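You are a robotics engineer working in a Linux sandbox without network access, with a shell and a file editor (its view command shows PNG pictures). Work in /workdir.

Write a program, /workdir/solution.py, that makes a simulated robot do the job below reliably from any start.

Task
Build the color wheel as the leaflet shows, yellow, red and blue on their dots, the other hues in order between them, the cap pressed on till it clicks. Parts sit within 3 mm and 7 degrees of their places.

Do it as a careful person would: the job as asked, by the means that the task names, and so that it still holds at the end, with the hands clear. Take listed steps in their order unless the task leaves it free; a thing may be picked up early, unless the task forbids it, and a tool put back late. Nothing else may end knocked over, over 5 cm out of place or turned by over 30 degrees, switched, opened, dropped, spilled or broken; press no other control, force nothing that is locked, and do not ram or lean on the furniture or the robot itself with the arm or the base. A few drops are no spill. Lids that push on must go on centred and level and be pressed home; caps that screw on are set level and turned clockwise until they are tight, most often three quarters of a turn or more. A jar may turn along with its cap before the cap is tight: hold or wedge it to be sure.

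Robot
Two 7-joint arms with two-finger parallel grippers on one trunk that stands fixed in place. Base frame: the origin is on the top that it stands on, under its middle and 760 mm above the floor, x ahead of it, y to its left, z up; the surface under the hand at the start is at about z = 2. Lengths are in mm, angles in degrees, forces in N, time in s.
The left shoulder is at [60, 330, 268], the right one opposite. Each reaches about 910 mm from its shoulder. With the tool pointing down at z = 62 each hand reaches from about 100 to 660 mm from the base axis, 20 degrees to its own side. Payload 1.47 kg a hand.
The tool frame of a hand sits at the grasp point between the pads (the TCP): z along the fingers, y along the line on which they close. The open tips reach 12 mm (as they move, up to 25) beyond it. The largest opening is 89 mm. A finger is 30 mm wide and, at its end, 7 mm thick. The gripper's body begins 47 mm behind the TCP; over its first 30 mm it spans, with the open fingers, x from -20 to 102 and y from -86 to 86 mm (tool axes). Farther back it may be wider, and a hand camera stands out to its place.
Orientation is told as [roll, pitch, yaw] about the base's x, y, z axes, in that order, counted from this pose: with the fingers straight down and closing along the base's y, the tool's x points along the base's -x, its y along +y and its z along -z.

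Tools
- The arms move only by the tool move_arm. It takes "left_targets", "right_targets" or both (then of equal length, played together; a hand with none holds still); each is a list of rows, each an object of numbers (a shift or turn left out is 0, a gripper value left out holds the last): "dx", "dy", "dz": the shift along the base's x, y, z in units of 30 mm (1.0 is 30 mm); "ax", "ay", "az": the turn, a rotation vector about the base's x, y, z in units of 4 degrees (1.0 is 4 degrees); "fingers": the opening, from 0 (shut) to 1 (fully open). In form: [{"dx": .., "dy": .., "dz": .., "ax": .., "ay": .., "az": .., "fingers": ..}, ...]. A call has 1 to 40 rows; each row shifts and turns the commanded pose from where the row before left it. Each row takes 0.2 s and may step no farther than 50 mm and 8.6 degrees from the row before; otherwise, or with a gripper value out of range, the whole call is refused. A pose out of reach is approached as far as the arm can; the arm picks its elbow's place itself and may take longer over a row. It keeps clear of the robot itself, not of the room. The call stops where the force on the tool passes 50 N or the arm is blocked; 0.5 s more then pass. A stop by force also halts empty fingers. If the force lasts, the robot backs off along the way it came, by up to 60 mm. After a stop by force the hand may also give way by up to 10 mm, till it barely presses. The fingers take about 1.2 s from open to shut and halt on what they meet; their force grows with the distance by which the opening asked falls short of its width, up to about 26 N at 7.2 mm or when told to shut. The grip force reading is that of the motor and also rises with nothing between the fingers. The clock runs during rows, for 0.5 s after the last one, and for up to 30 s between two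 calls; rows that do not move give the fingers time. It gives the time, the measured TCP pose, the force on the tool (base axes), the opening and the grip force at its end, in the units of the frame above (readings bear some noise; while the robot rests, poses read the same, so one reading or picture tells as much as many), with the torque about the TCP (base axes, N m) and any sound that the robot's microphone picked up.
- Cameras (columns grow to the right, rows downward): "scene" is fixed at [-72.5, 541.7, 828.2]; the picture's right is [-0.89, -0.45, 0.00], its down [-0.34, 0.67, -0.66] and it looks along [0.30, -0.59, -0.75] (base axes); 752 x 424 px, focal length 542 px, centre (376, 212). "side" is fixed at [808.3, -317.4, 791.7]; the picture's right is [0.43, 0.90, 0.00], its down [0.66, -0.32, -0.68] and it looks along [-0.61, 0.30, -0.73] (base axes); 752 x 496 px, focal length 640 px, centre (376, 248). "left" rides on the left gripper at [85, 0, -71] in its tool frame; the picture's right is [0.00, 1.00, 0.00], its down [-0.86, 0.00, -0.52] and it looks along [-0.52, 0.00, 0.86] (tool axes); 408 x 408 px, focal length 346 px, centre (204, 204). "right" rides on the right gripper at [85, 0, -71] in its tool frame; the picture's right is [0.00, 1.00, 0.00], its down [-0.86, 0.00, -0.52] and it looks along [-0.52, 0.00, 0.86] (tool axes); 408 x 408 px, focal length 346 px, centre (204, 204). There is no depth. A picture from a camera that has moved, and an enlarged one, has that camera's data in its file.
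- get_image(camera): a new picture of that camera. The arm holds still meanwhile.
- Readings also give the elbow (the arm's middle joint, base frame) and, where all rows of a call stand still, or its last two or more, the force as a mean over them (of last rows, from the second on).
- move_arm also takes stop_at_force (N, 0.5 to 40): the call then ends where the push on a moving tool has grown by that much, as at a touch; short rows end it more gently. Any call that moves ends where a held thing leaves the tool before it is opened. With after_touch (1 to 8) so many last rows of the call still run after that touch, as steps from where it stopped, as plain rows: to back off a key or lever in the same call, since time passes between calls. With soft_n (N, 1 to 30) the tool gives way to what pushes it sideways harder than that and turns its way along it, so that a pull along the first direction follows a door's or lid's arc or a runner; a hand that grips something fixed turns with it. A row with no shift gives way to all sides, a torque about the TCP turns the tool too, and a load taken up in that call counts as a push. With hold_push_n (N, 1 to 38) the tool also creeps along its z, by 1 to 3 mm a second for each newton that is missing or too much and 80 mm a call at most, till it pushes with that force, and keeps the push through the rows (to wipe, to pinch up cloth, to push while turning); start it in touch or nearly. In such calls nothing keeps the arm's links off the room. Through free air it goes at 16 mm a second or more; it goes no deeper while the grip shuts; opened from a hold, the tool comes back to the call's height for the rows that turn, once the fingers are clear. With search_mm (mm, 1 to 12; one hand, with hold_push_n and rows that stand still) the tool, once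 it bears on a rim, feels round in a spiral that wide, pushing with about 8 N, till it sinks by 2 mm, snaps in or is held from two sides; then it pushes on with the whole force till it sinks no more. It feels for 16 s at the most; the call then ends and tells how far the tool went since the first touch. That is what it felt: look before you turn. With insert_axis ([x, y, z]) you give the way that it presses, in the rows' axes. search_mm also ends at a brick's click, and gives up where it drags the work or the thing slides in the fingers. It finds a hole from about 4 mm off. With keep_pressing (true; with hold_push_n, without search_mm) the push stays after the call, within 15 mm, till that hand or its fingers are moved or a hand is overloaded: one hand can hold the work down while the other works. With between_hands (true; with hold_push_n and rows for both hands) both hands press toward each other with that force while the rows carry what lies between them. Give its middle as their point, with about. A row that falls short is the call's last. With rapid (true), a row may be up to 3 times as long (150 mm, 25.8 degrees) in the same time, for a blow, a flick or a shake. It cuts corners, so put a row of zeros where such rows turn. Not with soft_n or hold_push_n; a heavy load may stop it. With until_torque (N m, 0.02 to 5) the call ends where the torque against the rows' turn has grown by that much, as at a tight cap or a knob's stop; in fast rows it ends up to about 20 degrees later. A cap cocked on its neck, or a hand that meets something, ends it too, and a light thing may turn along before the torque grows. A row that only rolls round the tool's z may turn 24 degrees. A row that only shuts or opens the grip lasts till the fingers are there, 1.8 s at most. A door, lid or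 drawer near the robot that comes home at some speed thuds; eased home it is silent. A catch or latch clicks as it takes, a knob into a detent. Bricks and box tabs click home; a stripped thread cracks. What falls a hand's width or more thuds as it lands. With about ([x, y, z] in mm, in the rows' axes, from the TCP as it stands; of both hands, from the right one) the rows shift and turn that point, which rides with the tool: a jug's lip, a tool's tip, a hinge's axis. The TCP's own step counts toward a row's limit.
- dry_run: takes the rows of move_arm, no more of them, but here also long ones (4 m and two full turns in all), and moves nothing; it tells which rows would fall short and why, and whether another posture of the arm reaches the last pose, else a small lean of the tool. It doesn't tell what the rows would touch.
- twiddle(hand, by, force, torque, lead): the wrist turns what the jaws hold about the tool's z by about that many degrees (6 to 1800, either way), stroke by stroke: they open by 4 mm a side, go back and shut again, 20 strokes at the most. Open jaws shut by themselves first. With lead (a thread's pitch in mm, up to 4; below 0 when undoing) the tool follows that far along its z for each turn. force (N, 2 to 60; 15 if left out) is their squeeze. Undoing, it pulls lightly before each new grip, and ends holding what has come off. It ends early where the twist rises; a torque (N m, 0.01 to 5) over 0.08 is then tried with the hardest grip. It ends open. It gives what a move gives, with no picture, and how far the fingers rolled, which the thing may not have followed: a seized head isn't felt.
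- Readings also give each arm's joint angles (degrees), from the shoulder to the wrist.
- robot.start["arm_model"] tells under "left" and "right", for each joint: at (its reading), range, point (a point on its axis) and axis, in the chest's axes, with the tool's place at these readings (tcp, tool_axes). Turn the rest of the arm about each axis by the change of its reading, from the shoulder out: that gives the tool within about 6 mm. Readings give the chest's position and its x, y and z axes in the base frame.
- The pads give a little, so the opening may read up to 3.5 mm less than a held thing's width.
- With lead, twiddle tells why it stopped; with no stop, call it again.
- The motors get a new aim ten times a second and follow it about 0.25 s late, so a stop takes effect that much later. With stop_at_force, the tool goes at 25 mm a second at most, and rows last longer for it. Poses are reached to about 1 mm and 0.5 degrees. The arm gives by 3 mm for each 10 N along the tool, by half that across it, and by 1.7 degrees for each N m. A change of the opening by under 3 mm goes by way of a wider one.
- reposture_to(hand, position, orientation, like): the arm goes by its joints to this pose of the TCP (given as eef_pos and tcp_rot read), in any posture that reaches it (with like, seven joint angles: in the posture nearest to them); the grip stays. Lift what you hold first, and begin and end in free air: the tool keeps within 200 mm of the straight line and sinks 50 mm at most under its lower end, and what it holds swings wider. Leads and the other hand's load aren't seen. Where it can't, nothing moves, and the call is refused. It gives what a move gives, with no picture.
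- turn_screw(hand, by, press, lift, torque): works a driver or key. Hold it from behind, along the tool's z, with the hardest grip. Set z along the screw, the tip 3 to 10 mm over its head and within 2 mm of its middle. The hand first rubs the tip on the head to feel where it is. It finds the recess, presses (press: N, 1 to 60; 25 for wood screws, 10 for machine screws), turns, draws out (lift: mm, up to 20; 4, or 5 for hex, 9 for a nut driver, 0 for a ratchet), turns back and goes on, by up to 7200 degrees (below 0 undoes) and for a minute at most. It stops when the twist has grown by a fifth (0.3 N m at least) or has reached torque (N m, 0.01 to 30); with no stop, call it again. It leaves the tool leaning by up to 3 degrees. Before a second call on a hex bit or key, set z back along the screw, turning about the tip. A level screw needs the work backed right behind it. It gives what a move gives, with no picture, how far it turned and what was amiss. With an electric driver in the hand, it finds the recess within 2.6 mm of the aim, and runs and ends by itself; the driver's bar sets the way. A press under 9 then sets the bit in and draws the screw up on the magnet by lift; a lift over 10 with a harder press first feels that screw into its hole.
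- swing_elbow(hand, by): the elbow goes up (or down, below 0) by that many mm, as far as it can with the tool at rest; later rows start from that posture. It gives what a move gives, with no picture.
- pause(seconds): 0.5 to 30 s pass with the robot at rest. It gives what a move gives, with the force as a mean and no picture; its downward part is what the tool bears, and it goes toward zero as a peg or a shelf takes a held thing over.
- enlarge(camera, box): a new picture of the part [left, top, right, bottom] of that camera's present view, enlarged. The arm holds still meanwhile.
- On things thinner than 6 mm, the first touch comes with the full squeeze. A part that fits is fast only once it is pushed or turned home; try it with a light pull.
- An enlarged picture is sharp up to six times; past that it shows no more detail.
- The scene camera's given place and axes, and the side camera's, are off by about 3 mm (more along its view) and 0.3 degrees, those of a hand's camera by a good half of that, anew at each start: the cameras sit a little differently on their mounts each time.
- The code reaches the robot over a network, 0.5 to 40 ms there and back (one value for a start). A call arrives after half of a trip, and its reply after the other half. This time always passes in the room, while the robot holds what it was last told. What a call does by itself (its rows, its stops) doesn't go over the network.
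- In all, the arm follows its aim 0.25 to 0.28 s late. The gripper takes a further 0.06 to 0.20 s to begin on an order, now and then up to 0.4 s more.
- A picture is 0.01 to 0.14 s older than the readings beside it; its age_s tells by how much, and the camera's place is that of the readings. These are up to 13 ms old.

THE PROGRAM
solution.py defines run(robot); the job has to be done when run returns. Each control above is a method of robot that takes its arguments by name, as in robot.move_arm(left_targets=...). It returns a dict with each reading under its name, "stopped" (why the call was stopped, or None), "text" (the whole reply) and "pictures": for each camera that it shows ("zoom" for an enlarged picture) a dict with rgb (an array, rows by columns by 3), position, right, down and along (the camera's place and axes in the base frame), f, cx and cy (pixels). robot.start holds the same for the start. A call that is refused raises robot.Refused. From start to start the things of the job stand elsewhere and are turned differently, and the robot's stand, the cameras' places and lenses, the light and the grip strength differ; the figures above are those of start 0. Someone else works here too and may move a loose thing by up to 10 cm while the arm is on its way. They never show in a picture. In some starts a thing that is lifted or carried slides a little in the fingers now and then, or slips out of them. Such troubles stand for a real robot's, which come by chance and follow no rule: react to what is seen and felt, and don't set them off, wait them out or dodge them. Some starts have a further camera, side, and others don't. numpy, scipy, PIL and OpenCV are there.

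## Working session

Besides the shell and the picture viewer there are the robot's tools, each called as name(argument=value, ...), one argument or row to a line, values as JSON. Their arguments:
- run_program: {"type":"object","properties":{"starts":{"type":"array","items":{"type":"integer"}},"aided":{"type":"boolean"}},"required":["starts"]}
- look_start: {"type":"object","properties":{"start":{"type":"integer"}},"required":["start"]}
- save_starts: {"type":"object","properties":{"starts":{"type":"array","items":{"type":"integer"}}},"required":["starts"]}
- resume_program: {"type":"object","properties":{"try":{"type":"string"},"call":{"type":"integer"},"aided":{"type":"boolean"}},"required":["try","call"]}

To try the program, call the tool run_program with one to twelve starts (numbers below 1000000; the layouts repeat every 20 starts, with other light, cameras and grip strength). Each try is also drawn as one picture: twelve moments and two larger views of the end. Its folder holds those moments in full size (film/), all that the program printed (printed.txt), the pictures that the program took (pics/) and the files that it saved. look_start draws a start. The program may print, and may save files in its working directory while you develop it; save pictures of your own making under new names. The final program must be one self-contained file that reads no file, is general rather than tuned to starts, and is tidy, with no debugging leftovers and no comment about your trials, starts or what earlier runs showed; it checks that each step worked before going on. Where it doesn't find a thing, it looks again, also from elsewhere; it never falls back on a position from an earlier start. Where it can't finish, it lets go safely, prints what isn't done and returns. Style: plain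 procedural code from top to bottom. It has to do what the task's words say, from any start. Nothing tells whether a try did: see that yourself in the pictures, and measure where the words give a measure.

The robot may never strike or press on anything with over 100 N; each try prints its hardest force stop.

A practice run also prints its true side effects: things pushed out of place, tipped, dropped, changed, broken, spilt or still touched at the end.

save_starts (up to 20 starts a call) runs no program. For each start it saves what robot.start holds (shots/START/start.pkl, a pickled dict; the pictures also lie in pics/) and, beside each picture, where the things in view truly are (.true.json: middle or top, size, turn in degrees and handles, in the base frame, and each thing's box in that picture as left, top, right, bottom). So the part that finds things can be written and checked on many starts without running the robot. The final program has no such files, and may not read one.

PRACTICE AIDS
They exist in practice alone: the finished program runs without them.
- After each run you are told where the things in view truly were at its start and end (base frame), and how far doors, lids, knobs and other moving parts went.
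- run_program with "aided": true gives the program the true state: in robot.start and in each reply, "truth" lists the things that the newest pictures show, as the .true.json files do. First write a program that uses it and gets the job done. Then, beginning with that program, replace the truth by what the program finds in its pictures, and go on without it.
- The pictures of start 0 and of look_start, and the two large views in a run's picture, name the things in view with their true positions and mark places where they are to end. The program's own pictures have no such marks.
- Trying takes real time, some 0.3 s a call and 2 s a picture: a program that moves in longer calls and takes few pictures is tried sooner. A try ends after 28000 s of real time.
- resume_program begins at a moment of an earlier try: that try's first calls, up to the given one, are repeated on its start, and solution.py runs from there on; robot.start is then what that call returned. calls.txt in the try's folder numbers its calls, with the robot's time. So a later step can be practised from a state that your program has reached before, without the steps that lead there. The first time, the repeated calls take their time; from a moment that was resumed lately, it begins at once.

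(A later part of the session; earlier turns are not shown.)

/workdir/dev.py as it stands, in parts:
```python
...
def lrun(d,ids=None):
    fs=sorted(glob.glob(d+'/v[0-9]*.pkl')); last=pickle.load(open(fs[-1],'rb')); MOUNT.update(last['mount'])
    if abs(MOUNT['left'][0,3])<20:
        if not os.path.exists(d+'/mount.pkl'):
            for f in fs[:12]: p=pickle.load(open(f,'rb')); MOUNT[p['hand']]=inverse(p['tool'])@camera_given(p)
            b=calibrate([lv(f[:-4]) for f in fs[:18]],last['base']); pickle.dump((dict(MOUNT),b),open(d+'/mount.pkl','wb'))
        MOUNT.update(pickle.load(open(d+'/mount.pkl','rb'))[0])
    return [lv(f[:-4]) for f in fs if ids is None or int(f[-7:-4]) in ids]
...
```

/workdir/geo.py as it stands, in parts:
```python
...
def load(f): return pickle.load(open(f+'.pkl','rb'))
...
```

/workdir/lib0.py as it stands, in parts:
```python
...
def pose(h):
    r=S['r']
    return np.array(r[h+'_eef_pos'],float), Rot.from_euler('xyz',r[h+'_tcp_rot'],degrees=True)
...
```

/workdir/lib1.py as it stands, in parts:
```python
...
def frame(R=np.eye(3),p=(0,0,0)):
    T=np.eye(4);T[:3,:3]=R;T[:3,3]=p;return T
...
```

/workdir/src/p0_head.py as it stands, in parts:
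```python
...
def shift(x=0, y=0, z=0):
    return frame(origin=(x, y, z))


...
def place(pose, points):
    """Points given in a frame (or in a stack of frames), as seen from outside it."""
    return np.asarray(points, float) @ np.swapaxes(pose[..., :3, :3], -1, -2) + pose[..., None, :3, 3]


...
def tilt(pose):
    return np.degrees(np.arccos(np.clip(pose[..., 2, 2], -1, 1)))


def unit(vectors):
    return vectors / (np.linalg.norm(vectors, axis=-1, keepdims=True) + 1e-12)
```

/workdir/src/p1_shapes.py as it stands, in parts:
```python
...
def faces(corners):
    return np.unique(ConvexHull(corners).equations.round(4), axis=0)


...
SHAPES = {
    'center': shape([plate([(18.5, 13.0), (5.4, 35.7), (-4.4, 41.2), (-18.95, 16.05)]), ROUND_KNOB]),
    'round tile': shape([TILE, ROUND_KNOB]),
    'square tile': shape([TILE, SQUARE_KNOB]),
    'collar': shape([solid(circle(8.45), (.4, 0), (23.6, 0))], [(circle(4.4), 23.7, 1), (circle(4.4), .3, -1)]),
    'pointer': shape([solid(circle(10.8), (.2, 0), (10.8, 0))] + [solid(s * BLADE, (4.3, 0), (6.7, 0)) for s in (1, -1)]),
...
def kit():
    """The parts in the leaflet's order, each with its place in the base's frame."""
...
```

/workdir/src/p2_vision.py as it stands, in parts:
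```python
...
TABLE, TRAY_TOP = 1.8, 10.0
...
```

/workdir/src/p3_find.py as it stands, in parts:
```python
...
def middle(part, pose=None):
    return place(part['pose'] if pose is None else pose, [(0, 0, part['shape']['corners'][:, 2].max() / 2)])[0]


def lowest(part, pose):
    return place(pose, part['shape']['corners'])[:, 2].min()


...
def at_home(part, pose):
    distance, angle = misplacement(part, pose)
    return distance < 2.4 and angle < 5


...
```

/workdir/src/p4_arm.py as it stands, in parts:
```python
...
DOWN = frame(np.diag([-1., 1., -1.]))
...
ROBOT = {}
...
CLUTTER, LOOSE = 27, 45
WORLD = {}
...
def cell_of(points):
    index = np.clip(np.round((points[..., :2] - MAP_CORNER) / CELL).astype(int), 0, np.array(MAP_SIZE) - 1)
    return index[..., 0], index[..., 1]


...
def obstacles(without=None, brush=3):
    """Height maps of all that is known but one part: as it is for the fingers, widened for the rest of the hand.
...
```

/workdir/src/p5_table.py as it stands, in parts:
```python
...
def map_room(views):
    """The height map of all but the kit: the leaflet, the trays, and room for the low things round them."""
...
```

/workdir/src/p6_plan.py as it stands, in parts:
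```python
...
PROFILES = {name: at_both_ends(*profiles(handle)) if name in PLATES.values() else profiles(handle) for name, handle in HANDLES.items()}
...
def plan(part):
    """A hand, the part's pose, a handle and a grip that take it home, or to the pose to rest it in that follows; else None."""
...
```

```bash
cd /workdir && cat src/p4_arm.py
```

```text
# ---------------------------------------------------------------- the arms

DOWN = frame(np.diag([-1., 1., -1.]))
TURNS = np.array([turn(z=angle) for angle in range(0, 360, 15)])
SIDES = {'left': 1, 'right': -1}
OTHER = {'left': 'right', 'right': 'left'}
ROBOT = {}
HELD = {'left': None, 'right': None}


class Stuck(Exception):
    """The job cannot go on."""


def call(control, **arguments):
    """Uses one of the robot's controls and keeps its readings and what was heard."""
    reply = getattr(ROBOT['link'], control)(**arguments)
    if 'left_eef_pos' in reply:
        ROBOT['now'] = reply
    if reply.get('heard'):
        ROBOT['sounds'] += f" {reply['heard']}"
    return reply


def reading(hand, name):
    return np.array(ROBOT['now'][f'{hand}_{name}'], float)


def tool(hand):
    axes = Rotation.from_euler('xyz', reading(hand, 'tcp_rot'), degrees=True).as_matrix()
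    return frame(axes, reading(hand, 'eef_pos')) @ DOWN


def shoulder(hand):
    return ROBOT['chest'] + ROBOT['arms'][hand]['point'][0]


def forward(hand, angles):
    """Tool poses, joint points and joint axes for rows of joint angles."""
    arm = ROBOT['arms'][hand]
    axes, origin = np.tile(np.eye(3), (len(angles), 1, 1)), np.tile(ROBOT['chest'], (len(angles), 1))
    points, pivots = [], []
    for point, axis, change in zip(np.array(arm['point']), unit(np.array(arm['axis'])), (angles - arm['at']).T):
        points.append(axes @ point + origin)
        pivots.append(axes @ axis)
        axes = axes @ Rotation.from_rotvec(change[:, None] * axis, degrees=True).as_matrix()
        origin = points[-1] - axes @ point
    poses = np.tile(np.eye(4), (len(angles), 1, 1))
    poses[:, :3, :3], poses[:, :3, 3] = axes @ np.array(arm['tool_axes']).T, axes @ arm['tcp'] + origin
    return poses, np.stack(points, 1), np.stack(pivots, 1)


def column_gap(hand, poses):
    """For each tool pose, the mm that are left before the hand is too near to either arm's column."""
    body = place(poses, [(0, 0, 0), (0, 0, -20), (0, 0, -100), (0, 0, -245), (85, 0, -75)])[..., :2]
    own, other = (np.linalg.norm(body - shoulder(one)[:2], axis=2) for one in (hand, OTHER[hand]))
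    return np.minimum(own - (103, 114, 130, 140, 100), (other - (110, 125, 190, 200, 140)) / 2).min(1)


def postures(hand, poses):
    """Joint angles for tool poses, with the elbow up, and the degrees left before the arm is cramped."""
    wrist = poses[:, :3, 3] - 245 * poses[:, :3, 2] - shoulder(hand)
    angles = np.tile([0., -10, 0, 135, 0, 55, 0], (len(poses), 1))
    angles[:, 0] = np.degrees(np.arctan2(wrist[:, 1], wrist[:, 0])) * np.sign(ROBOT['arms'][hand]['axis'][0][2])
    reached, _, pivots = forward(hand, angles)
    have, want = reached[:, :3, 0], poses[:, :3, 0]
    angles[:, 6] = np.degrees(np.arctan2((np.cross(have, want) * pivots[:, 6]).sum(1), (have * want).sum(1)))
    free = [0, 1, 3, 4, 5, 6]
    for _ in range(12):
        reached, points, pivots = forward(hand, angles)
        swing = Rotation.from_matrix(poses[:, :3, :3] @ reached[:, :3, :3].transpose(0, 2, 1)).as_rotvec()
        miss = np.c_[poses[:, :3, 3] - reached[:, :3, 3], 200 * swing]
        rates = np.concatenate([np.cross(pivots, reached[:, None, :3, 3] - points), 200 * pivots], 2)[:, free]
        step = np.degrees(np.linalg.solve(rates @ rates.transpose(0, 2, 1) + 30 * np.eye(6), rates @ miss[..., None]))[..., 0]
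        angles[:, free] += step * np.minimum(1, 25 / (np.abs(step).max(1, keepdims=True) + 1e-9))
    angles[:, 6] = (angles[:, 6] + 180) % 360 - 180
    least, most = np.array([(-110, 110), (-80, 100), (-99, 99), (40, 180), (-100, 100), (15, 150), (-170, 170)]).T
    slack = np.c_[angles - least, most - angles, column_gap(hand, poses)].min(1)
    return angles, np.where(np.linalg.norm(miss, axis=1) < 1, slack, -99)


def rows_along(start, poses, stride=45, swing=8.3, fingers=None):
    """The rows of move_arm that lead through the poses."""
    rows = []
    for pose in poses:
        move = pose[:3, 3] - start[:3, 3]
        spin = Rotation.from_matrix(pose[:3, :3] @ start[:3, :3].T).as_rotvec(degrees=True)
        count = int(max(np.linalg.norm(move) / stride, np.linalg.norm(spin) / swing)) + 1
        rows += [dict(zip(('dx', 'dy', 'dz', 'ax', 'ay', 'az'), map(float, np.r_[move / 30, spin / 4] / count)))] * count
        start = pose
    return rows if fingers is None else [dict(row, fingers=fingers / 89) for row in rows]


def drive(hand, poses, stride=45, fingers=None, rest=2, **options):
    """Moves a hand through the poses and lets it come to rest. Gives why it was stopped, or None."""
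    rows = rows_along(tool(hand), poses, stride, fingers=fingers) + [{'dx': 0.}] * rest
    for first in range(0, len(rows), 40):
        stopped = call('move_arm', **{hand + '_targets': rows[first:first + 40]}, **options)['stopped']
        if stopped:
            return stopped
    return None


def set_fingers(hand, width):
    call('move_arm', **{hand + '_targets': [{'fingers': width / 89}, {'dx': 0.}]})
    return float(reading(hand, 'width'))


def take_view(hand, target=None, radius=None):
    """A picture from a hand's camera, if asked enlarged round a point."""
    if target is None:
        picture = call('get_image', camera=hand)['pictures'][hand]
    else:
        whole = ROBOT['link'].start['pictures'][hand]
        x, y, depth = place(inverse(tool(hand) @ MOUNT[hand]), [target])[0]
        size = whole['rgb'].shape[0]
        half = int(np.clip(radius * whole['f'] / depth, size / 10, size / 2))
        u, v = np.clip(whole['f'] * np.array([x, y]) / depth + (whole['cx'], whole['cy']), half, size - half).astype(int).tolist()
        picture = call('enlarge', camera=hand, box=[u - half, v - half, u + half, v + half])['pictures']['zoom']
    return make_view(picture, hand, tool(hand), float(reading(hand, 'width')))


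# ---------------------------------------------------------------- keeping clear of things

CELL, MAP_CORNER, MAP_SIZE = 1.5, np.array([-150., -900.]), (640, 1200)
CLUTTER, LOOSE = 27, 45
WORLD = {}


def map_cells():
    return MAP_CORNER + CELL * np.stack(np.indices(MAP_SIZE), -1)


def cell_of(points):
    index = np.clip(np.round((points[..., :2] - MAP_CORNER) / CELL).astype(int), 0, np.array(MAP_SIZE) - 1)
    return index[..., 0], index[..., 1]


def stamp(heights, corners):
    """Raises a height map to the top of a convex solid."""
    planes = faces(corners)
    (i0, i1), (j0, j1) = cell_of(np.array([corners.min(0), corners.max(0)]))
    cells = MAP_CORNER + CELL * (np.stack(np.indices((i1 - i0 + 1, j1 - j0 + 1)), -1) + (i0, j0))
    z = -(cells @ planes[:, :2].T + planes[:, 3]) / np.where(planes[:, 2] == 0, 1e-6, planes[:, 2])
    top, bottom = z[..., planes[:, 2] >= 0].min(-1), z[..., planes[:, 2] < 0].max(-1)
    patch = heights[i0:i1 + 1, j0:j1 + 1]
    patch[:] = np.maximum(patch, np.where(top >= bottom, top, 0))


def bare_room():
    """The height map before anything is seen: the table, and the robot's own columns."""
    heights, cells = np.full(MAP_SIZE, TABLE, np.float32), map_cells()
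    heights[np.linalg.norm(cells, axis=2) < 75] = 900
    for hand in SIDES:
        distance = np.linalg.norm(cells - shoulder(hand)[:2], axis=2)
        heights[distance < 80], heights[distance < 60] = 15, 380
    return heights


def obstacles(without=None, brush=3):
    """Height maps of all that is known but one part: as it is for the fingers, widened for the rest of the hand.

    For a part that is hard to get at, the room that is left to spare round the leaflet is drawn in."""
    heights = WORLD['room'].copy()
    if without is not None and without['pose'] is not None:
        heights = np.where(heights > CLUTTER, cv2.erode(heights, disc(6 * min(without['hemmed in'], 3))), heights)
        heights[(heights == CLUTTER) & (np.linalg.norm(map_cells() - middle(without)[:2], axis=2) < 50)] = TABLE
    if WORLD['base'] is not None:
        for corners in [BASE_BODY] + BASE['solids']:
            stamp(heights, place(WORLD['base'], corners))
    for part in WORLD['parts']:
        if part is not without and part['pose'] is not None:
            for corners in part['shape']['solids']:
                stamp(heights, place(part['pose'], corners))
    return [cv2.dilate(heights, disc(n)) for n in (brush, brush + 10)]


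def shell(xs, ys, zs, spacing):
    """Points all over a box."""
    lines = [np.linspace(a, b, int(np.ceil(abs(b - a) / spacing)) + 1) for a, b in (xs, ys, zs)]
    points = np.array(list(itertools.product(*lines)))
    return points[((points == points.min(0)) | (points == points.max(0))).any(1)]


BULK = np.concatenate([shell((-37, 37), (-53, 53), (-160, -45), 16), shell((72, 111), (-15, 15), (-97, -64), 14),
                       shell((35, 80), (-15, 15), (-125, -90), 16), shell((-60, -33), (-22, 22), (-118, -80), 16),
                       solid(circle(46, 12), *[(z, 0) for z in range(-300, -160, 20)])])


def finger_points(width):
    tip, half = fingertip(width), width / 2
    one = np.concatenate([shell((-15.5, 15.5), (half, half + 7), (tip - 21, tip), 4),
                          shell((-10, 10), (half + 7, half + 13), (tip - 40, tip - 12), 6),
                          shell((-14, 14), (half, half + 50), (-55, tip - 40), 7)])
    return np.concatenate([one, one * (1, -1, 1)])


def clearance(maps, poses, width, load=None):
    """For each tool pose, the least height of the hand and its load above the maps."""
    def above(heights, points):
        placed = (place(some, points) for some in np.array_split(poses, len(poses) // 200 + 1))
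        return np.concatenate([(some[..., 2] - heights[cell_of(some)]).min(1) for some in placed])

    gap = np.minimum(above(maps[0], finger_points(width)), above(maps[1], BULK) - 6)
    return gap if load is None else np.minimum(gap, above(maps[0], load))


def forearm_clearance(maps, hand, angles):
    points = forward(hand, angles)[1]
    line = points[:, 3:4] + np.linspace(0, 1, 8)[:, None] * (points[:, 5:6] - points[:, 3:4])
    line = line[:, :, None] + 60 * np.array([(0, 0, -1), (.7, 0, -.7), (1, 0, 0)])
    heights = maps[1][cell_of(line)]
    return (line[..., 2] - np.where(heights > 370, 0, heights)).min((1, 2))


def swing(hand, first, last):
    """The joint angles and tool poses on the way from one posture to another, and the straight line beside it."""
    part = np.linspace(0, 1, int((np.abs(last - first) * (3, 3, 2, 3, 2, 2, 1)).max() / 8) + 2)[:, None]
    angles = first + part * (last - first)
    poses = forward(hand, angles)[0]
    return angles, poses, poses[0, :3, 3] + part * (poses[-1, :3, 3] - poses[0, :3, 3])


def route(hand, goal, maps, width, load):
    """Postures that lead freely to a tool pose, as low and as few as may be; None if there are none."""
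    def free(first, last):
        angles, poses, straight = swing(hand, first, last)
        return (np.linalg.norm(poses[:, :3, 3] - straight, axis=1).max() < 110
                and poses[:, 2, 3].min() > straight[:, 2].min() - 25
                and clearance(maps, poses, width, load).min() >= margin and forearm_clearance(maps, hand, angles).min() > 0)

    now, end = reading(hand, 'joint angles'), postures(hand, goal[None])[0][0]
    _, swung, straight = swing(hand, now, end)
    margin = min(8, clearance(maps, swung[[0, -1]], width, load).min() - 2)
    for lift, bend in itertools.product((0, 25, 60, 120, 200, 280), (.5, 0, 1)):
        poses = swung.copy()
        poses[:, :3, 3] = straight + (bend, bend, 0) * (swung[:, :3, 3] - straight)
        poses[:, 2, 3] = np.maximum(poses[:, 2, 3], straight[:, 2].min() + lift)
        angles, slack = postures(hand, poses[np.linspace(0, len(poses) - 1, 9).round().astype(int)])
        left, way = list(angles[slack > -3]) + [end], [now]
        while left:
            reached = next((i for i in reversed(range(len(left))) if free(way[-1], left[i])), None)
            if reached is None:
                break
            way, left = way + [left[reached]], left[reached + 1:]
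        if not left:
            return way[1:]
    return None


def follow(hand, goal):
    """Takes a hand, with what it holds, to a pose by a free way. Gives whether it got there."""
    part, maps = HELD[hand], [np.maximum(heights, LOOSE) for heights in obstacles()]
    way = route(hand, goal, maps, float(reading(hand, 'width')), part and place(part['held'], part['shape']['corners']))
    if way is None:
        return False
    for angles, pose in zip(way, [*forward(hand, np.array(way))[0][:-1], goal]):
        orientation = Rotation.from_matrix((pose @ DOWN)[:3, :3]).as_euler('xyz', degrees=True)
        try:
            if call('reposture_to', hand=hand, position=pose[:3, 3].tolist(), orientation=orientation.tolist(),
                    like=angles.tolist())['stopped']:
                return False
        except ROBOT['link'].Refused:
            return False
    drive(hand, [], rest=1)
    off = twist(inverse(goal) @ tool(hand))
    return np.linalg.norm(off[:3]) < 6 and np.linalg.norm(off[3:]) < 3


def upright(hand, spot, roll):
    """The pose at a spot in which the hand points down with about this angle of its last joint."""
    poses = shift(*spot) @ TURNS @ DOWN
    return poses[np.abs(postures(hand, poses)[0][:, 6] - np.clip(roll, -140, 140)).argmin()]


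def travel(hand, goal, fingers=None):
    """Takes a hand to a pose, if need be by way of a roomy spot to turn in. Gives whether it got there."""
    if fingers and not HELD[hand] and abs(fingers - reading(hand, 'width')) > 2:
        set_fingers(hand, fingers)
    if follow(hand, goal):
        return True
    rolls = reading(hand, 'joint angles')[6], postures(hand, goal[None])[0][0, 6]
    return all(follow(hand, pose) for pose in [upright(hand, (240, 70 * SIDES[hand], 230), roll) for roll in rolls] + [goal])


def park(hand):
    """Lifts a hand and takes it out to its own side, clear of the work and of the other arm."""
    spot = shoulder(hand) * (1, 1, 0) + (180, 290 * SIDES[hand], 400)
    rolls = np.clip(reading(hand, 'joint angles')[6], -100, 100), 0
    return np.linalg.norm(tool(hand)[:3, 3] - spot) < 20 or any(travel(hand, upright(hand, spot, roll)) for roll in rolls)


def make_room(hand):
    if not park(OTHER[hand]):
        raise Stuck('the other arm could not be moved out of the way')


def look(hand, point, distance, unlike=(), radius=None, slants=(0, 15, 31, 45)):
    """A view of a point, from a side that differs from the views given; None if there is no such place."""
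    poses = np.array([turn(z=yaw) @ turn(y=31.2 - slant) @ DOWN for yaw in range(0, 360, 15) for slant in slants])
    sight = (poses @ MOUNT[hand])[:, :3, 2]
    poses[:, :3, 3] = point - distance * sight - (poses @ MOUNT[hand])[:, :3, 3]
    make_room(hand)
    maps = obstacles()
    angles, slack = postures(hand, poses)
    cost = np.abs(angles - reading(hand, 'joint angles')) @ (1, 1, 0, 1, 1, 1, .4) + 4 * np.maximum(25 - slack, 0)
    for view in unlike:
        apart = np.degrees(np.arccos(np.clip(sight @ unit(point - camera(view)[:3, 3]), -1, 1)))
        cost += 12 * np.maximum(35 - apart, 0)
    cost[(slack < 5) | (clearance(maps, poses, 89) < 25)] = np.inf
    for _ in range(3):
        index = cost.argmin()
        if np.isfinite(cost[index]) and travel(hand, poses[index], 89):
            return take_view(hand, point if radius else None, radius)
        cost[poses[:, :3, 0] @ poses[index, :3, 0] > .6] = np.inf
    return None
```

```bash
cd /workdir && for d in runs/02[0-9]* runs/030*; do [ -s $d/log.txt ] && grep -H -E "LOST|left the tool|leaves|thud|slip" $d/log.txt | cut -c1-210; done | head -40; ls runs/029_start10 2>/dev/null| head -3; ls runs | cut -c1-3 | uniq -c | tr '\n' ' '; ls shots | head -30 | tr '\n' ' '
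```

```text
runs/024_start29/log.txt:[524 825]    ! reposture_to stopped (right hand): the held thing left the tool; the commanded pose is now the measured one [] None None
runs/024_start30/log.txt:[741 1122]    ! reposture_to stopped (right hand): the held thing left the tool; the commanded pose is now the measured one [] None None
runs/024_start31/log.txt:[349 532]    ! reposture_to stopped (right hand): the held thing left the tool; the commanded pose is now the measured one [] None None
runs/024_start38/log.txt:[622 930]    ! reposture_to stopped (left hand): the held thing left the tool; the commanded pose is now the measured one [] None None
calls.txt
film.png
log.txt
      1 002       1 003       1 004       1 005       1 006       2 007       9 008       9 009       1 010       4 011       7 012       3 013       1 014       2 015       4 016       2 017       1 018       4 019       4 020       2 021       6 022       2 023      11 024      12 029      12 030      12 031      12 032       1 033      12 034      12 035 0 1 10 100 101 102 103 104 105 106 107 108 109 11 110 111 112 113 114 115 116 117 118 119 12 13 14 15 16 17 
```

```bash
cd /workdir && for s in 29 30 31 38; do grep -v "] look" runs/024_start$s/log.txt | grep -B4 -A9 "left the tool" | grep -E "inspect|travel|left the" | cut -c1-150; echo; done; cat src/p2_vision.py | grep -n "^def \|^[A-Z]"
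```

```text
[524 825]    ! reposture_to stopped (right hand): the held thing left the tool; the commanded pose is now the measured one [] None None
[540 842] inspect teal tile 0.08 [307.5 -68.1  19.8] y1.0 t0.0 mid [307.5 -68.1  30.9] v[115, 116] true [208.0, 164.0, 21.0] y9.0 t0 
[550 861] inspect teal tile 0.80 [208.1 164.1  10.2] y9.4 t0.1 mid [208.1 164.2  21.4] v[117, 118] true [208.0, 164.0, 21.0] y9.0 t0 

[741 1122]    ! reposture_to stopped (right hand): the held thing left the tool; the commanded pose is now the measured one [] None None
[757 1138] inspect amber tile 0.08 [ 319.3 -121.9   22.2] y-20.7 t0.0 mid [ 319.3 -121.9   33.4] v[169, 170] true [325.0, 108.0, 21.0] y-8.0 t0 
[763 1144] inspect amber tile 0.90 [324.5 107.1  10.3] y-8.0 t0.1 mid [324.5 107.1  21.4] v[171, 172] true [325.0, 108.0, 21.0] y-8.0 t0 

[349 532]    ! reposture_to stopped (right hand): the held thing left the tool; the commanded pose is now the measured one [] None None
[365 551] inspect green tile 0.08 [283.1  13.9  19.8] y44.1 t0.0 mid [283.1  13.9  32.3] v[82, 83] true [268.0, 152.0, 23.0] y164.0 t0 
[375 567] inspect green tile 0.93 [268.3 151.5  10.2] y163.9 t0.0 mid [268.3 151.5  22.7] v[84, 85] true [268.0, 152.0, 23.0] y164.0 t0 (1.3s)

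[622 930]    ! reposture_to stopped (left hand): the held thing left the tool; the commanded pose is now the measured one [] None None
[638 950] inspect vermilion tile 0.23 [163.9  20.7  20.4] y157.9 t0.0 mid [163.9  20.7  31.6] v[140, 141] true [333.0, 349.0, 21.0] y-7.0 t0 
[650 971] inspect vermilion tile 0.91 [333.4 348.4  10. ] y-7.3 t0.0 mid [333.4 348.4  21.2] v[144, 145] true [333.0, 349.0, 21.0] y-7.0 t0 
[650 971] inspect vermilion tile 0.91 [333.4 348.4  10. ] y-7.3 t0.0 mid [333.4 348.4  21.2] v[144, 145] true [333.0, 349.0, 21.0] y-7.0 t0 (2.1s)

3:TABLE, TRAY_TOP = 1.8, 10.0
4:MOUNT, GAIN = {}, {}
7:def camera_given(picture):
12:def make_view(picture, hand, tool, width):
26:def fingertip(width):
31:def moved_faces(pose, planes):
36:def camera(view):
40:def project(view, points):
47:def rays(view, pixels):
52:def in_picture(view, pixels, margin=0):
56:def pick(image, pixels):
61:def crosses(starts, steps, solids):
71:def likeness(paint, rgb):
81:def visible_edges(view, form, pose, others=()):
100:def color_steps(image, lines, lag):
108:def match_edges(view, form, pose, paint, reach, others=()):
141:def edge_weights(match, reach):
147:def slopes(match, axes):
153:def fit(views, form, pose, paint, play, reaches=(4, 3, 2, 1.5, 1, .7, .7), others=(), axes=None):
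177:def support(views, part, pose, others=()):
182:def calibrate(views, pose):
202:def balance(views, pose):
```

```bash
cd /workdir && ls runs | grep 029 | tr '\n' ' '; cat > t58.py <<'EOF'
from dev import *
def restore(d,i):
    s=int(d.split('start')[1]); st=pickle.load(open('shots/%d/start.pkl'%s,'rb'))
    ROBOT.update(now=st,arms=st['arm_model'],sounds='',chest=np.array(st['chest position'],float))
    views=lrun(d,range(1,13)); p=pickle.load(open(d+'/v%03d.pkl'%i,'rb'))
    WORLD.update(base=p['base'],parts=kit(),failed=[],picked=np.zeros(3),views=views); map_room(views)
    for q in WORLD['parts']:
        q['pose']=p['poses'][q['name']]; q['done']=q['pose'] is not None and at_home(q,q['pose'])
def com(form):
    P=[];W=[]
    for s in form['solids']:
        h=ConvexHull(s); c=s.mean(0)
        for t in h.simplices: P.append((s[t].sum(0)+c)/4); W.append(abs(np.linalg.det(s[t]-c))/6)
    return np.average(P,0,W)
def stable(form):
    c=com(form); out=[]
    for pl in faces(form['corners']):
        n=pl[:3]; h=-(n@c+pl[3]); foot=c+h*n; F=faces(form['corners'])
        if (F[:,:3]@foot+F[:,3]).max()<2e-2 and all(n@m<.99 for m,_ in out): out.append((n,h))
    return out
def fall(form,pose):
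    """quasi-static roll to a stable face"""
    c=com(form); n=-pose[2,:3].copy(); V=form['corners']-c
    for i in range(3000):
        g=V[(V@n).argmax()]; g=g-n*(g@n); n=unit(n-.003*unit(g))
    R=Rotation.align_vectors([(0,0,-1)],[pose[:3,:3]@n])[0].as_matrix()
    T=frame(R@pose[:3,:3]); low=place(pose,form['corners'])[:,2].min()
    T[:2,3]=place(pose,[c])[0,:2]-place(T,[c])[0,:2]; T[2,3]=low-place(T,form['corners'])[:,2].min(); return T
if __name__=='__main__':
    rng=np.random.default_rng(0)
    for k,f in SHAPES.items():
        R=Rotation.random(150,1); res=collections.Counter()
        for r in R:
            T=fall(f,frame(r.as_matrix())); n=-T[2,:3]; res[(int(round(tilt(T)/5)*5),int(round(np.degrees(np.arctan2(abs(n[1]),n[0]))/15)*15) if 5<tilt(T)<175 and k not in('cap','collar') else 0)]+=1
        print(k,com(f),sorted(res.items()))
EOF
OMP_NUM_THREADS=1 python t58.py
```

```text
029_start10 029_start103 029_start104 029_start112 029_start114 029_start52 029_start60 029_start63 029_start81 029_start89 029_start90 029_start91 center [-0.64  0.    5.55] [((0, 0), 59), ((90, 0), 15), ((90, 180), 10), ((125, 0), 4), ((130, 0), 30), ((130, 180), 30), ((155, 75), 1), ((180, 0), 1)]
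round tile [ 1.   -0.    6.71] [((0, 0), 50), ((90, 0), 9), ((90, 105), 17), ((90, 180), 8), ((120, 0), 24), ((120, 105), 29), ((120, 180), 9), ((130, 135), 3), ((180, 0), 1)]
square tile [ 1.01 -0.    6.4 ] [((0, 0), 52), ((90, 0), 9), ((90, 105), 17), ((90, 180), 6), ((120, 105), 25), ((125, 0), 20), ((125, 105), 4), ((125, 180), 12), ((180, 0), 5)]
collar [ 0. -0. 12.] [((0, 0), 15), ((90, 0), 125), ((180, 0), 10)]
pointer [ 0.  -0.   5.5] [((0, 0), 56), ((90, 75), 13), ((90, 90), 21), ((90, 105), 10), ((180, 0), 50)]
cap [0.   0.   7.33] [((0, 0), 23), ((90, 0), 111), ((180, 0), 16)]
```

```bash
cd /workdir && cat > t61.py <<'EOF'
from t58 import *
seed=int(sys.argv[1]); N=int(sys.argv[2]); only=[int(a) for a in sys.argv[3:]]
restore('runs/029_start%d'%(52,90,103,104)[seed%4],19)
start={q['name']:q['pose'] for q in WORLD['parts']}; ok=0
for case in only or range(N):
    rng=np.random.default_rng(1000*seed+case)
    k=rng.integers(18) if case%4 else rng.integers(15,18); part=WORLD['parts'][k]
    for i,q in enumerate(WORLD['parts']):
        q['done']=i<k; q['pose']=WORLD['base']@q['home'] if i<k else start[q['name']]; q['hemmed in']=0
    o=part['pose']; o=np.array([267,-300.,10]) if o is None else o[:3,3]; part['pose']=None; H=obstacles(brush=1)[0]; H[H==CLUTTER]=TABLE
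    while True:
        T=fall(part['shape'],frame(Rotation.random(random_state=rng).as_matrix()))
        if tilt(T)>20 or rng.random()<.3: break
    while True:
        xy=o[:2]+rng.random()*(WORLD['base'][:2,3]-o[:2])+rng.normal(0,35,2)
        P=shift(*xy-middle(part,T)[:2],-lowest(part,T))@T; C=place(P,np.r_[np.concatenate(part['shape']['solids']),part['shape']['edges'][:,0]]); g=H[cell_of(C)]
        lv_=np.median(g[C[:,2]<1.5])
        if lv_<12 and (g-lv_-C[:,2]).max()<.5 and g[C[:,2]<1.5].min()>lv_-.5: part['pose']=shift(z=lv_)@P; break
    s='%d %s %s t%.0f:'%(case,part['name'],middle(part).round(),tilt(part['pose'])); t0=time.process_time(); good=False
    for step in range(7):
        way=plan(part)
        if way is None:
            part['hemmed in']+=1; s+=' NONE'
            if part['hemmed in']>1: break
            part['hemmed in']=3; continue
        hand,part['pose'],handle,grip,rest=way
        s+=' %s%s(l%.0f)'%(hand[0],'P'*(handle!=part['kind']),tilt(part['pose']@grip@DOWN))
        if rest is None: good=True; break
        part['pose']=fall(part['shape'],rest); s+='>t%.0f/%.0f'%(tilt(rest),tilt(part['pose']))
    ok+=good; print('ok  ' if good else 'FAIL',s,'%.0fs'%(time.process_time()-t0),flush=True)
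print(ok,N)
EOF
export OMP_NUM_THREADS=1; (timeout 500 python t61.py 0 30 > /tmp/a0.txt 2>&1 & timeout 500 python t61.py 1 30 > /tmp/a1.txt 2>&1; wait); cat /tmp/a0.txt /tmp/a1.txt | cut -c1-130
```

```text
ok   0 cap [ 258. -298.   18.] t90: r(l15)>t90/90 r(l60) 43s
FAIL 1 orange tile [224. 227.  21.] t119: NONE NONE 30s
ok   2 collar [ 222. -138.   10.] t90: NONE l(l60) 97s
FAIL 3 amber tile [229. 112.  12.] t124: NONE NONE 26s
ok   4 cap [ 290. -176.   18.] t90: r(l8)>t90/90 r(l60) 58s
FAIL 5 magenta tile [380. 315.  13.] t122: NONE NONE 26s
FAIL 6 orange tile [251. 268.  21.] t120: NONE NONE 27s
ok   7 cap [ 330. -199.   18.] t90: r(l8)>t90/90 r(l60) 54s
FAIL 8 cap [ 277. -145.   10.] t90: NONE NONE 17s
FAIL 9 violet tile [174. 441.  13.] t119: NONE NONE 25s
ok   10 vermilion tile [285. 190.  21.] t125: lP(l20)>t45/0 l(l0) 14s
FAIL 11 yellow center piece [ 199. -137.   14.] t128: NONE NONE 15s
FAIL 12 pointer [ 245. -314.   21.] t90: NONE NONE 11s
FAIL 13 pointer [ 240. -370.   15.] t180: NONE NONE 11s
ok   14 yellow center piece [ 293. -207.   23.] t0: l(l0) 0s
FAIL 15 pointer [ 285. -269.   21.] t90: NONE NONE 10s
FAIL 16 pointer [ 235. -300.   15.] t0: NONE NONE 11s
ok   17 vermilion tile [231. 313.  26.] t90: l(l21)>t45/0 r(l15) 4s
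ok   0 collar [ 255. -336.   18.] t90: r(l45) 2s
ok   1 pointer [ 271. -310.   15.] t0: l(l0) 0s
FAIL 2 teal tile [203.  25.  13.] t122: NONE NONE 28s
ok   3 yellow tile [192.  46.  13.] t120: rP(l21)>t45/0 r(l30) 8s
FAIL 4 cap [ 330. -316.   18.] t90: NONE NONE 150s
ok   5 violet tile [257. 102.  26.] t90: l(l15)>t45/0 r(l15) 5s
ok   6 lime tile [212.  35.  12.] t124: NONE rP(l19)>t45/0 r(l0) 26s
FAIL 7 blue center piece [ 185. -224.   14.] t128: NONE NONE 14s
FAIL 8 pointer [ 213. -401.   21.] t90: NONE NONE 10s
FAIL 9 vermilion tile [318. 241.  21.] t124: NONE NONE 27s
FAIL 10 magenta tile [254. 146.  22.] t122: NONE NONE 31s
FAIL 11 yellow tile [251. 143.  21.] t119: NONE NONE 17s
FAIL 12 cap [ 225. -190.   10.] t90: NONE NONE 136s
ok   13 yellow center piece [ 259. -214.   14.] t0: l(l0) 0s
ok   14 teal tile [275. 114.  22.] t122: lP(l35)>t45/0 r(l0) 4s
ok   15 teal tile [238.  53.  17.] t90: r(l15)>t45/0 r(l0) 5s
FAIL 16 pointer [ 298. -423.   21.] t90: NONE NONE 12s
```

```bash
cd /workdir && cat > t62.py <<'EOF'
import sys,glob,json,numpy as np
for d in sorted(glob.glob('runs/035_*')):
    fs=sorted(glob.glob(d+'/pics/*.json'),key=lambda f:int(f.split('/')[-1].split('_')[0]))
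    s=''
    for f in fs[16:]:
        j=json.load(open(f)); n=f.split('/')[-1]
        if 'zoom' not in n: s+='G'; continue
        s+= 'i' if j['position'][2]>165 and j['f']<1300 else 'z'
    print(d[-3:],s.replace('iizzGzii','.').replace('iiziGzii','.')[:230])
EOF
python t62.py; cat runs/035_start147/pics/1[0-3]*zoom.json | cut -c1-40,140-230 | head; ls runs/035_start147/pics | grep png | sed -n 20,45p | tr '\n' ' '
```

```text
144 GGGGGGiizzGzziiiiiiGzii.iiziGzziiiiiiGziiiiiiGzziiiiiiGziiiiziGzziiiiziGzziiiiziGzziiiiziGzziiiiiiGziiiiiiGziiiiiiGziiiiiiGzziiGGG.iizzGzzii.GGG
145 GGGGGGiiziGzziiiiiiGzzziiiiiiGziiiiiiGzii.iiziGzzziiiiiiGziiiizzGzziiiizzGzzziiiiiiGzzzii.iiziGzzziiiiiiGzziiiiiiGzii.GGGiiziGzziiiizzGzziiiiiiGiiiiGGG
146 GGGGGGiizzGzziiiiiiGziiiiiiGzziiiiziGzzii..iiiiGzziiiizzzzz.iizzGzziiiiiiGzzii..iiiiGziiiiziGzzii.GGG..iiziGzzziiGGGiiGGG
147 GGGGGG.iiiiGzzii..iiizGzzziiiiziGzzii..iizzzziiiiiiiGGGGGGGGGGGGGGGiiiiGziiiiziGzziiiizzGzziiiizzGzzzii..iiiiGzziiGGGiiziGzzzii.iiiiGiiiGGG
148 GGGGGGiiziGzziiiiiiGzii.iiziGzziiiiziGzzii.iiziGzzii.iizzGGGGzGzzii.iizzziizzGzzzii.iiziGzziiiiiiGziiiiiiGzziiGGGiizzGzzziiiizzGzzii.GGG
149 GGGGGG.iiiiGziiiiziGzzii.iiiiGzziiiiiiiiiiiGGGGGGGGGGGGGGGiiiiGzziiiiiiGziiiizzGzzzii..iiiiGzziiiiiiGziiiiiiGziiiiiiGziiiiiiGziiGGG..iiiiGiiiGGG
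150 GGGGGG.iiiiGzzziiiiziGzzziiiiziGzziiiiiiGiGzziiiiiiGzziiiiiiGzzziiiiziGiGzzii.iiziGzziiiiziGzziiiiiiGzziiiiiiGzzziiiiiiGzzziiiiiiGzzzziiGGGiiziGzzzii.iizzGzzzziiGGG
151 GGGGGGiizzGzziiiiiiGzii.iiziGzzii.iiziGzziiiiiiGzzii..iiiiGzii.iiziGzziiiiiiGziiiiziGzziiiiiiGziiGGG...GGG
152 GGGGGG.iiiiGziiiiiiGzii..iiziGzziiiiziGzziiiizzziiiiGzzii..iiiiGiiiiiiziGzzii.iiziGzziiiiiiGziiGGGiizzGzzii.iiiiGiiiGGG
153 GGGGGGiiiiGiiiiiiiziGzziiiiiiGzzziiiiiiGziiiiziGzziiiiziGzziiiiziGzziiiiziGiGzzii.iiziGzziiiiziiii..GGGiiiiziGzzii.iiiiGziiGGGiizzGzzii.iiiiGiiiiGGG
154 GGGGGGiizzziizzGzziiiiiiGzzii..iiziGzziiiiiiGzzii.iizzzz.iiziGzziiiiiiGzzziiiiiiGziiiiziGzziiiiiiGzziiiiiiGzzziiiiiiGziiGGGizzzziiizGzGzzii.ii.GGG
155 GGGGGG.iziiGziiiiiiGziiiiziGzziiiiziGzziiiiiiGzzii.iiziGzzzziiiizzGzziiiiziGzzii.iiziGzzii..iiiiGziiGGGizziziiizGziiiizzGzziiGGGiiiiiiiiGiiiGGGiiGGGiiiiGGGiiGGGiiii
{"position": [311.5, -32.0, 172.4], "rig6977], "f": 555.0, "cx": 202.4, "cy": 138.1, "age_s": 0.019}{"position": [310.9, -34.8, 118
071_right.png 075_right.png 078_right.png 082_zoom.png 085_zoom.png 090_zoom.png 101_zoom.png 102_right.png 105_zoom.png 115_zoom.png 118_zoom.png 122_zoom.png 125_zoom.png 134_zoom.png 145_zoom.png 146_left.png 149_zoom.png 151_zoom.png 160_zoom.png 163_zoom.png 170_zoom.png 173_zoom.png 178_zoom.png 188_zoom.png 189_right.png 192_zoom.png 
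```

```bash
cd /workdir && cat > t63.py <<'EOF'
import sys,glob,json,numpy as np,cv2
ims=[]
def seq(s):
    fs=sorted(glob.glob('runs/035_start%d/pics/*.png'%s),key=lambda f:int(f.split('/')[-1].split('_')[0])); return fs,''.join('z' if 'zoom' in f else 'G' for f in fs)
def add(fs):
    for f in fs:
        im=cv2.resize(cv2.imread(f),(200,200)); im=(255*(im/255.)**.75).astype(np.uint8); cv2.putText(im,f.split('start')[1].replace('/pics/',' ')[:9],(2,12),0,.4,(0,255,255),1); ims.append(im)
for s in (147,149):
    fs,k=seq(s); i=k.find('G'*15,25); add(fs[i-12:i]+fs[i+15:i+19])
fs,k=seq(155); add([f for f in fs if 'zoom' in f][-16:])
cv2.imwrite('v/a.png',np.vstack([np.hstack(ims[i:i+8]) for i in range(0,len(ims),8)]))
EOF
python t63.py
```

```text
(no output)
```

View /workdir/v/a.png

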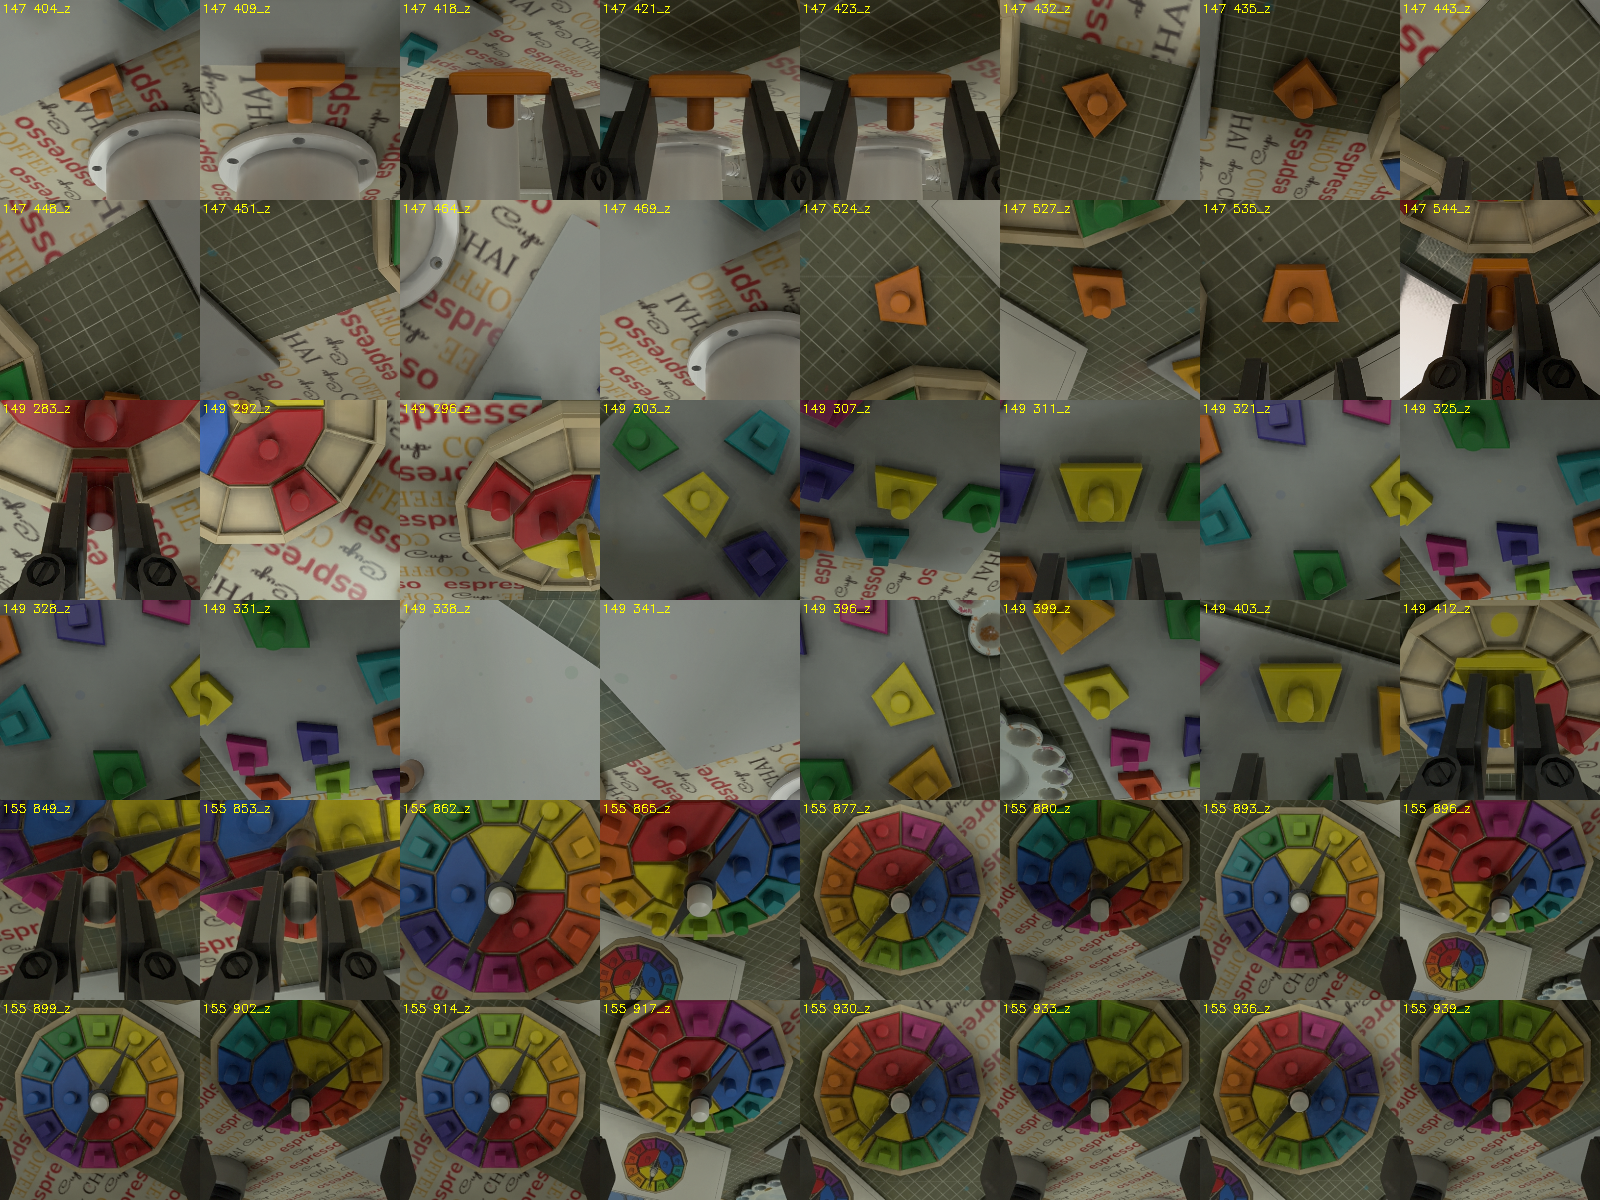

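```bash
cd /workdir && sed -e 's/^    for step in range(7):/    ways=picks(part,part["pose"],part["kind"]); pw=picks(part,part["pose"],PLATES[part["kind"]]) if part["kind"] in PLATES else []\n    print(s,"down",(-part["pose"][2,:3]).round(2),"knob",[int(np.isfinite(w[3]).sum()) for w in ways],"plate",[int(np.isfinite(w[3]).sum()) for w in pw],"least pitch",[min([round(tilt(g@DOWN)) for g,c in zip(PROFILES[w[2]][0],w[3]) if np.isfinite(c).any()],default=None) for w in ways+pw]); continue\n    for step in range(7):/' t61.py > t64.py; export OMP_NUM_THREADS=1; (python t64.py 0 30 1 3 5 6 8 9 11 12 13 15 16 > /tmp/a0.txt 2>&1 & python t64.py 1 30 2 4 7 9 10 11 12 > /tmp/a1.txt 2>&1; wait); cat /tmp/a0.txt /tmp/a1.txt | cut -c1-190; python -c "
from dev import *
print({k:len(v[0]) for k,v in PROFILES.items()})"
```

```text
1 orange tile [224. 227.  21.] t119: down [ 0.88 -0.    0.48] knob [0, 0] plate [97, 27] least pitch [None, None, 135, 135]
3 amber tile [229. 112.  12.] t124: down [-0.82  0.    0.57] knob [0, 0] plate [29, 51] least pitch [None, None, 105, 90]
5 magenta tile [380. 315.  13.] t122: down [-0.22  0.82  0.54] knob [0, 0] plate [6, 47] least pitch [None, None, 135, 120]
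6 orange tile [251. 268.  21.] t120: down [-0.22 -0.83  0.51] knob [0, 0] plate [34, 11] least pitch [None, None, 135, 135]
8 cap [ 277. -145.   10.] t90: down [ 0.61 -0.79 -0.  ] knob [0, 0, 0, 0] plate [] least pitch [None, None, None, None]
9 violet tile [174. 441.  13.] t119: down [-0.88 -0.    0.48] knob [0, 0] plate [40, 0] least pitch [None, None, 135, None]
11 yellow center piece [ 199. -137.   14.] t128: down [ 0.79 -0.    0.61] knob [0, 0] plate [0, 0] least pitch [None, None, None, None]
12 pointer [ 245. -314.   21.] t90: down [ 0.13 -0.99  0.  ] knob [0, 0] plate [] least pitch [None, None]
13 pointer [ 240. -370.   15.] t180: down [-0. -0.  1.] knob [0, 0] plate [] least pitch [None, None]
15 pointer [ 285. -269.   21.] t90: down [ 0.13 -0.99 -0.  ] knob [0, 0] plate [] least pitch [None, None]
16 pointer [ 235. -300.   15.] t0: down [ 0. -0. -1.] knob [0, 0] plate [] least pitch [None, None]
0 30
2 teal tile [203.  25.  13.] t122: down [-0.22 -0.82  0.54] knob [0, 0] plate [32, 115] least pitch [None, None, 150, 120]
4 cap [ 330. -316.   18.] t90: down [-0.13  0.99 -0.  ] knob [24, 6, 18, 4] plate [] least pitch [75, 75, 75, 90]
7 blue center piece [ 185. -224.   14.] t128: down [0.79 0.   0.61] knob [0, 0] plate [0, 0] least pitch [None, None, None, None]
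9 vermilion tile [318. 241.  21.] t124: down [0.82 0.   0.57] knob [0, 0] plate [313, 123] least pitch [None, None, 75, 105]
10 magenta tile [254. 146.  22.] t122: down [-0.22  0.82  0.54] knob [0, 0] plate [205, 129] least pitch [None, None, 75, 105]
11 yellow tile [251. 143.  21.] t119: down [-0.88 -0.    0.48] knob [0, 0] plate [0, 0] least pitch [None, None, None, None]
12 cap [ 225. -190.   10.] t90: down [-0.79  0.61 -0.  ] knob [7, 5, 2, 3] plate [] least pitch [90, 90, 105, 105]
0 30
{'center': 25, 'round tile': 25, 'square tile': 19, 'collar': 584, 'pointer': 7, 'cap': 476, 'tile plate': 932, 'center plate': 932}
```

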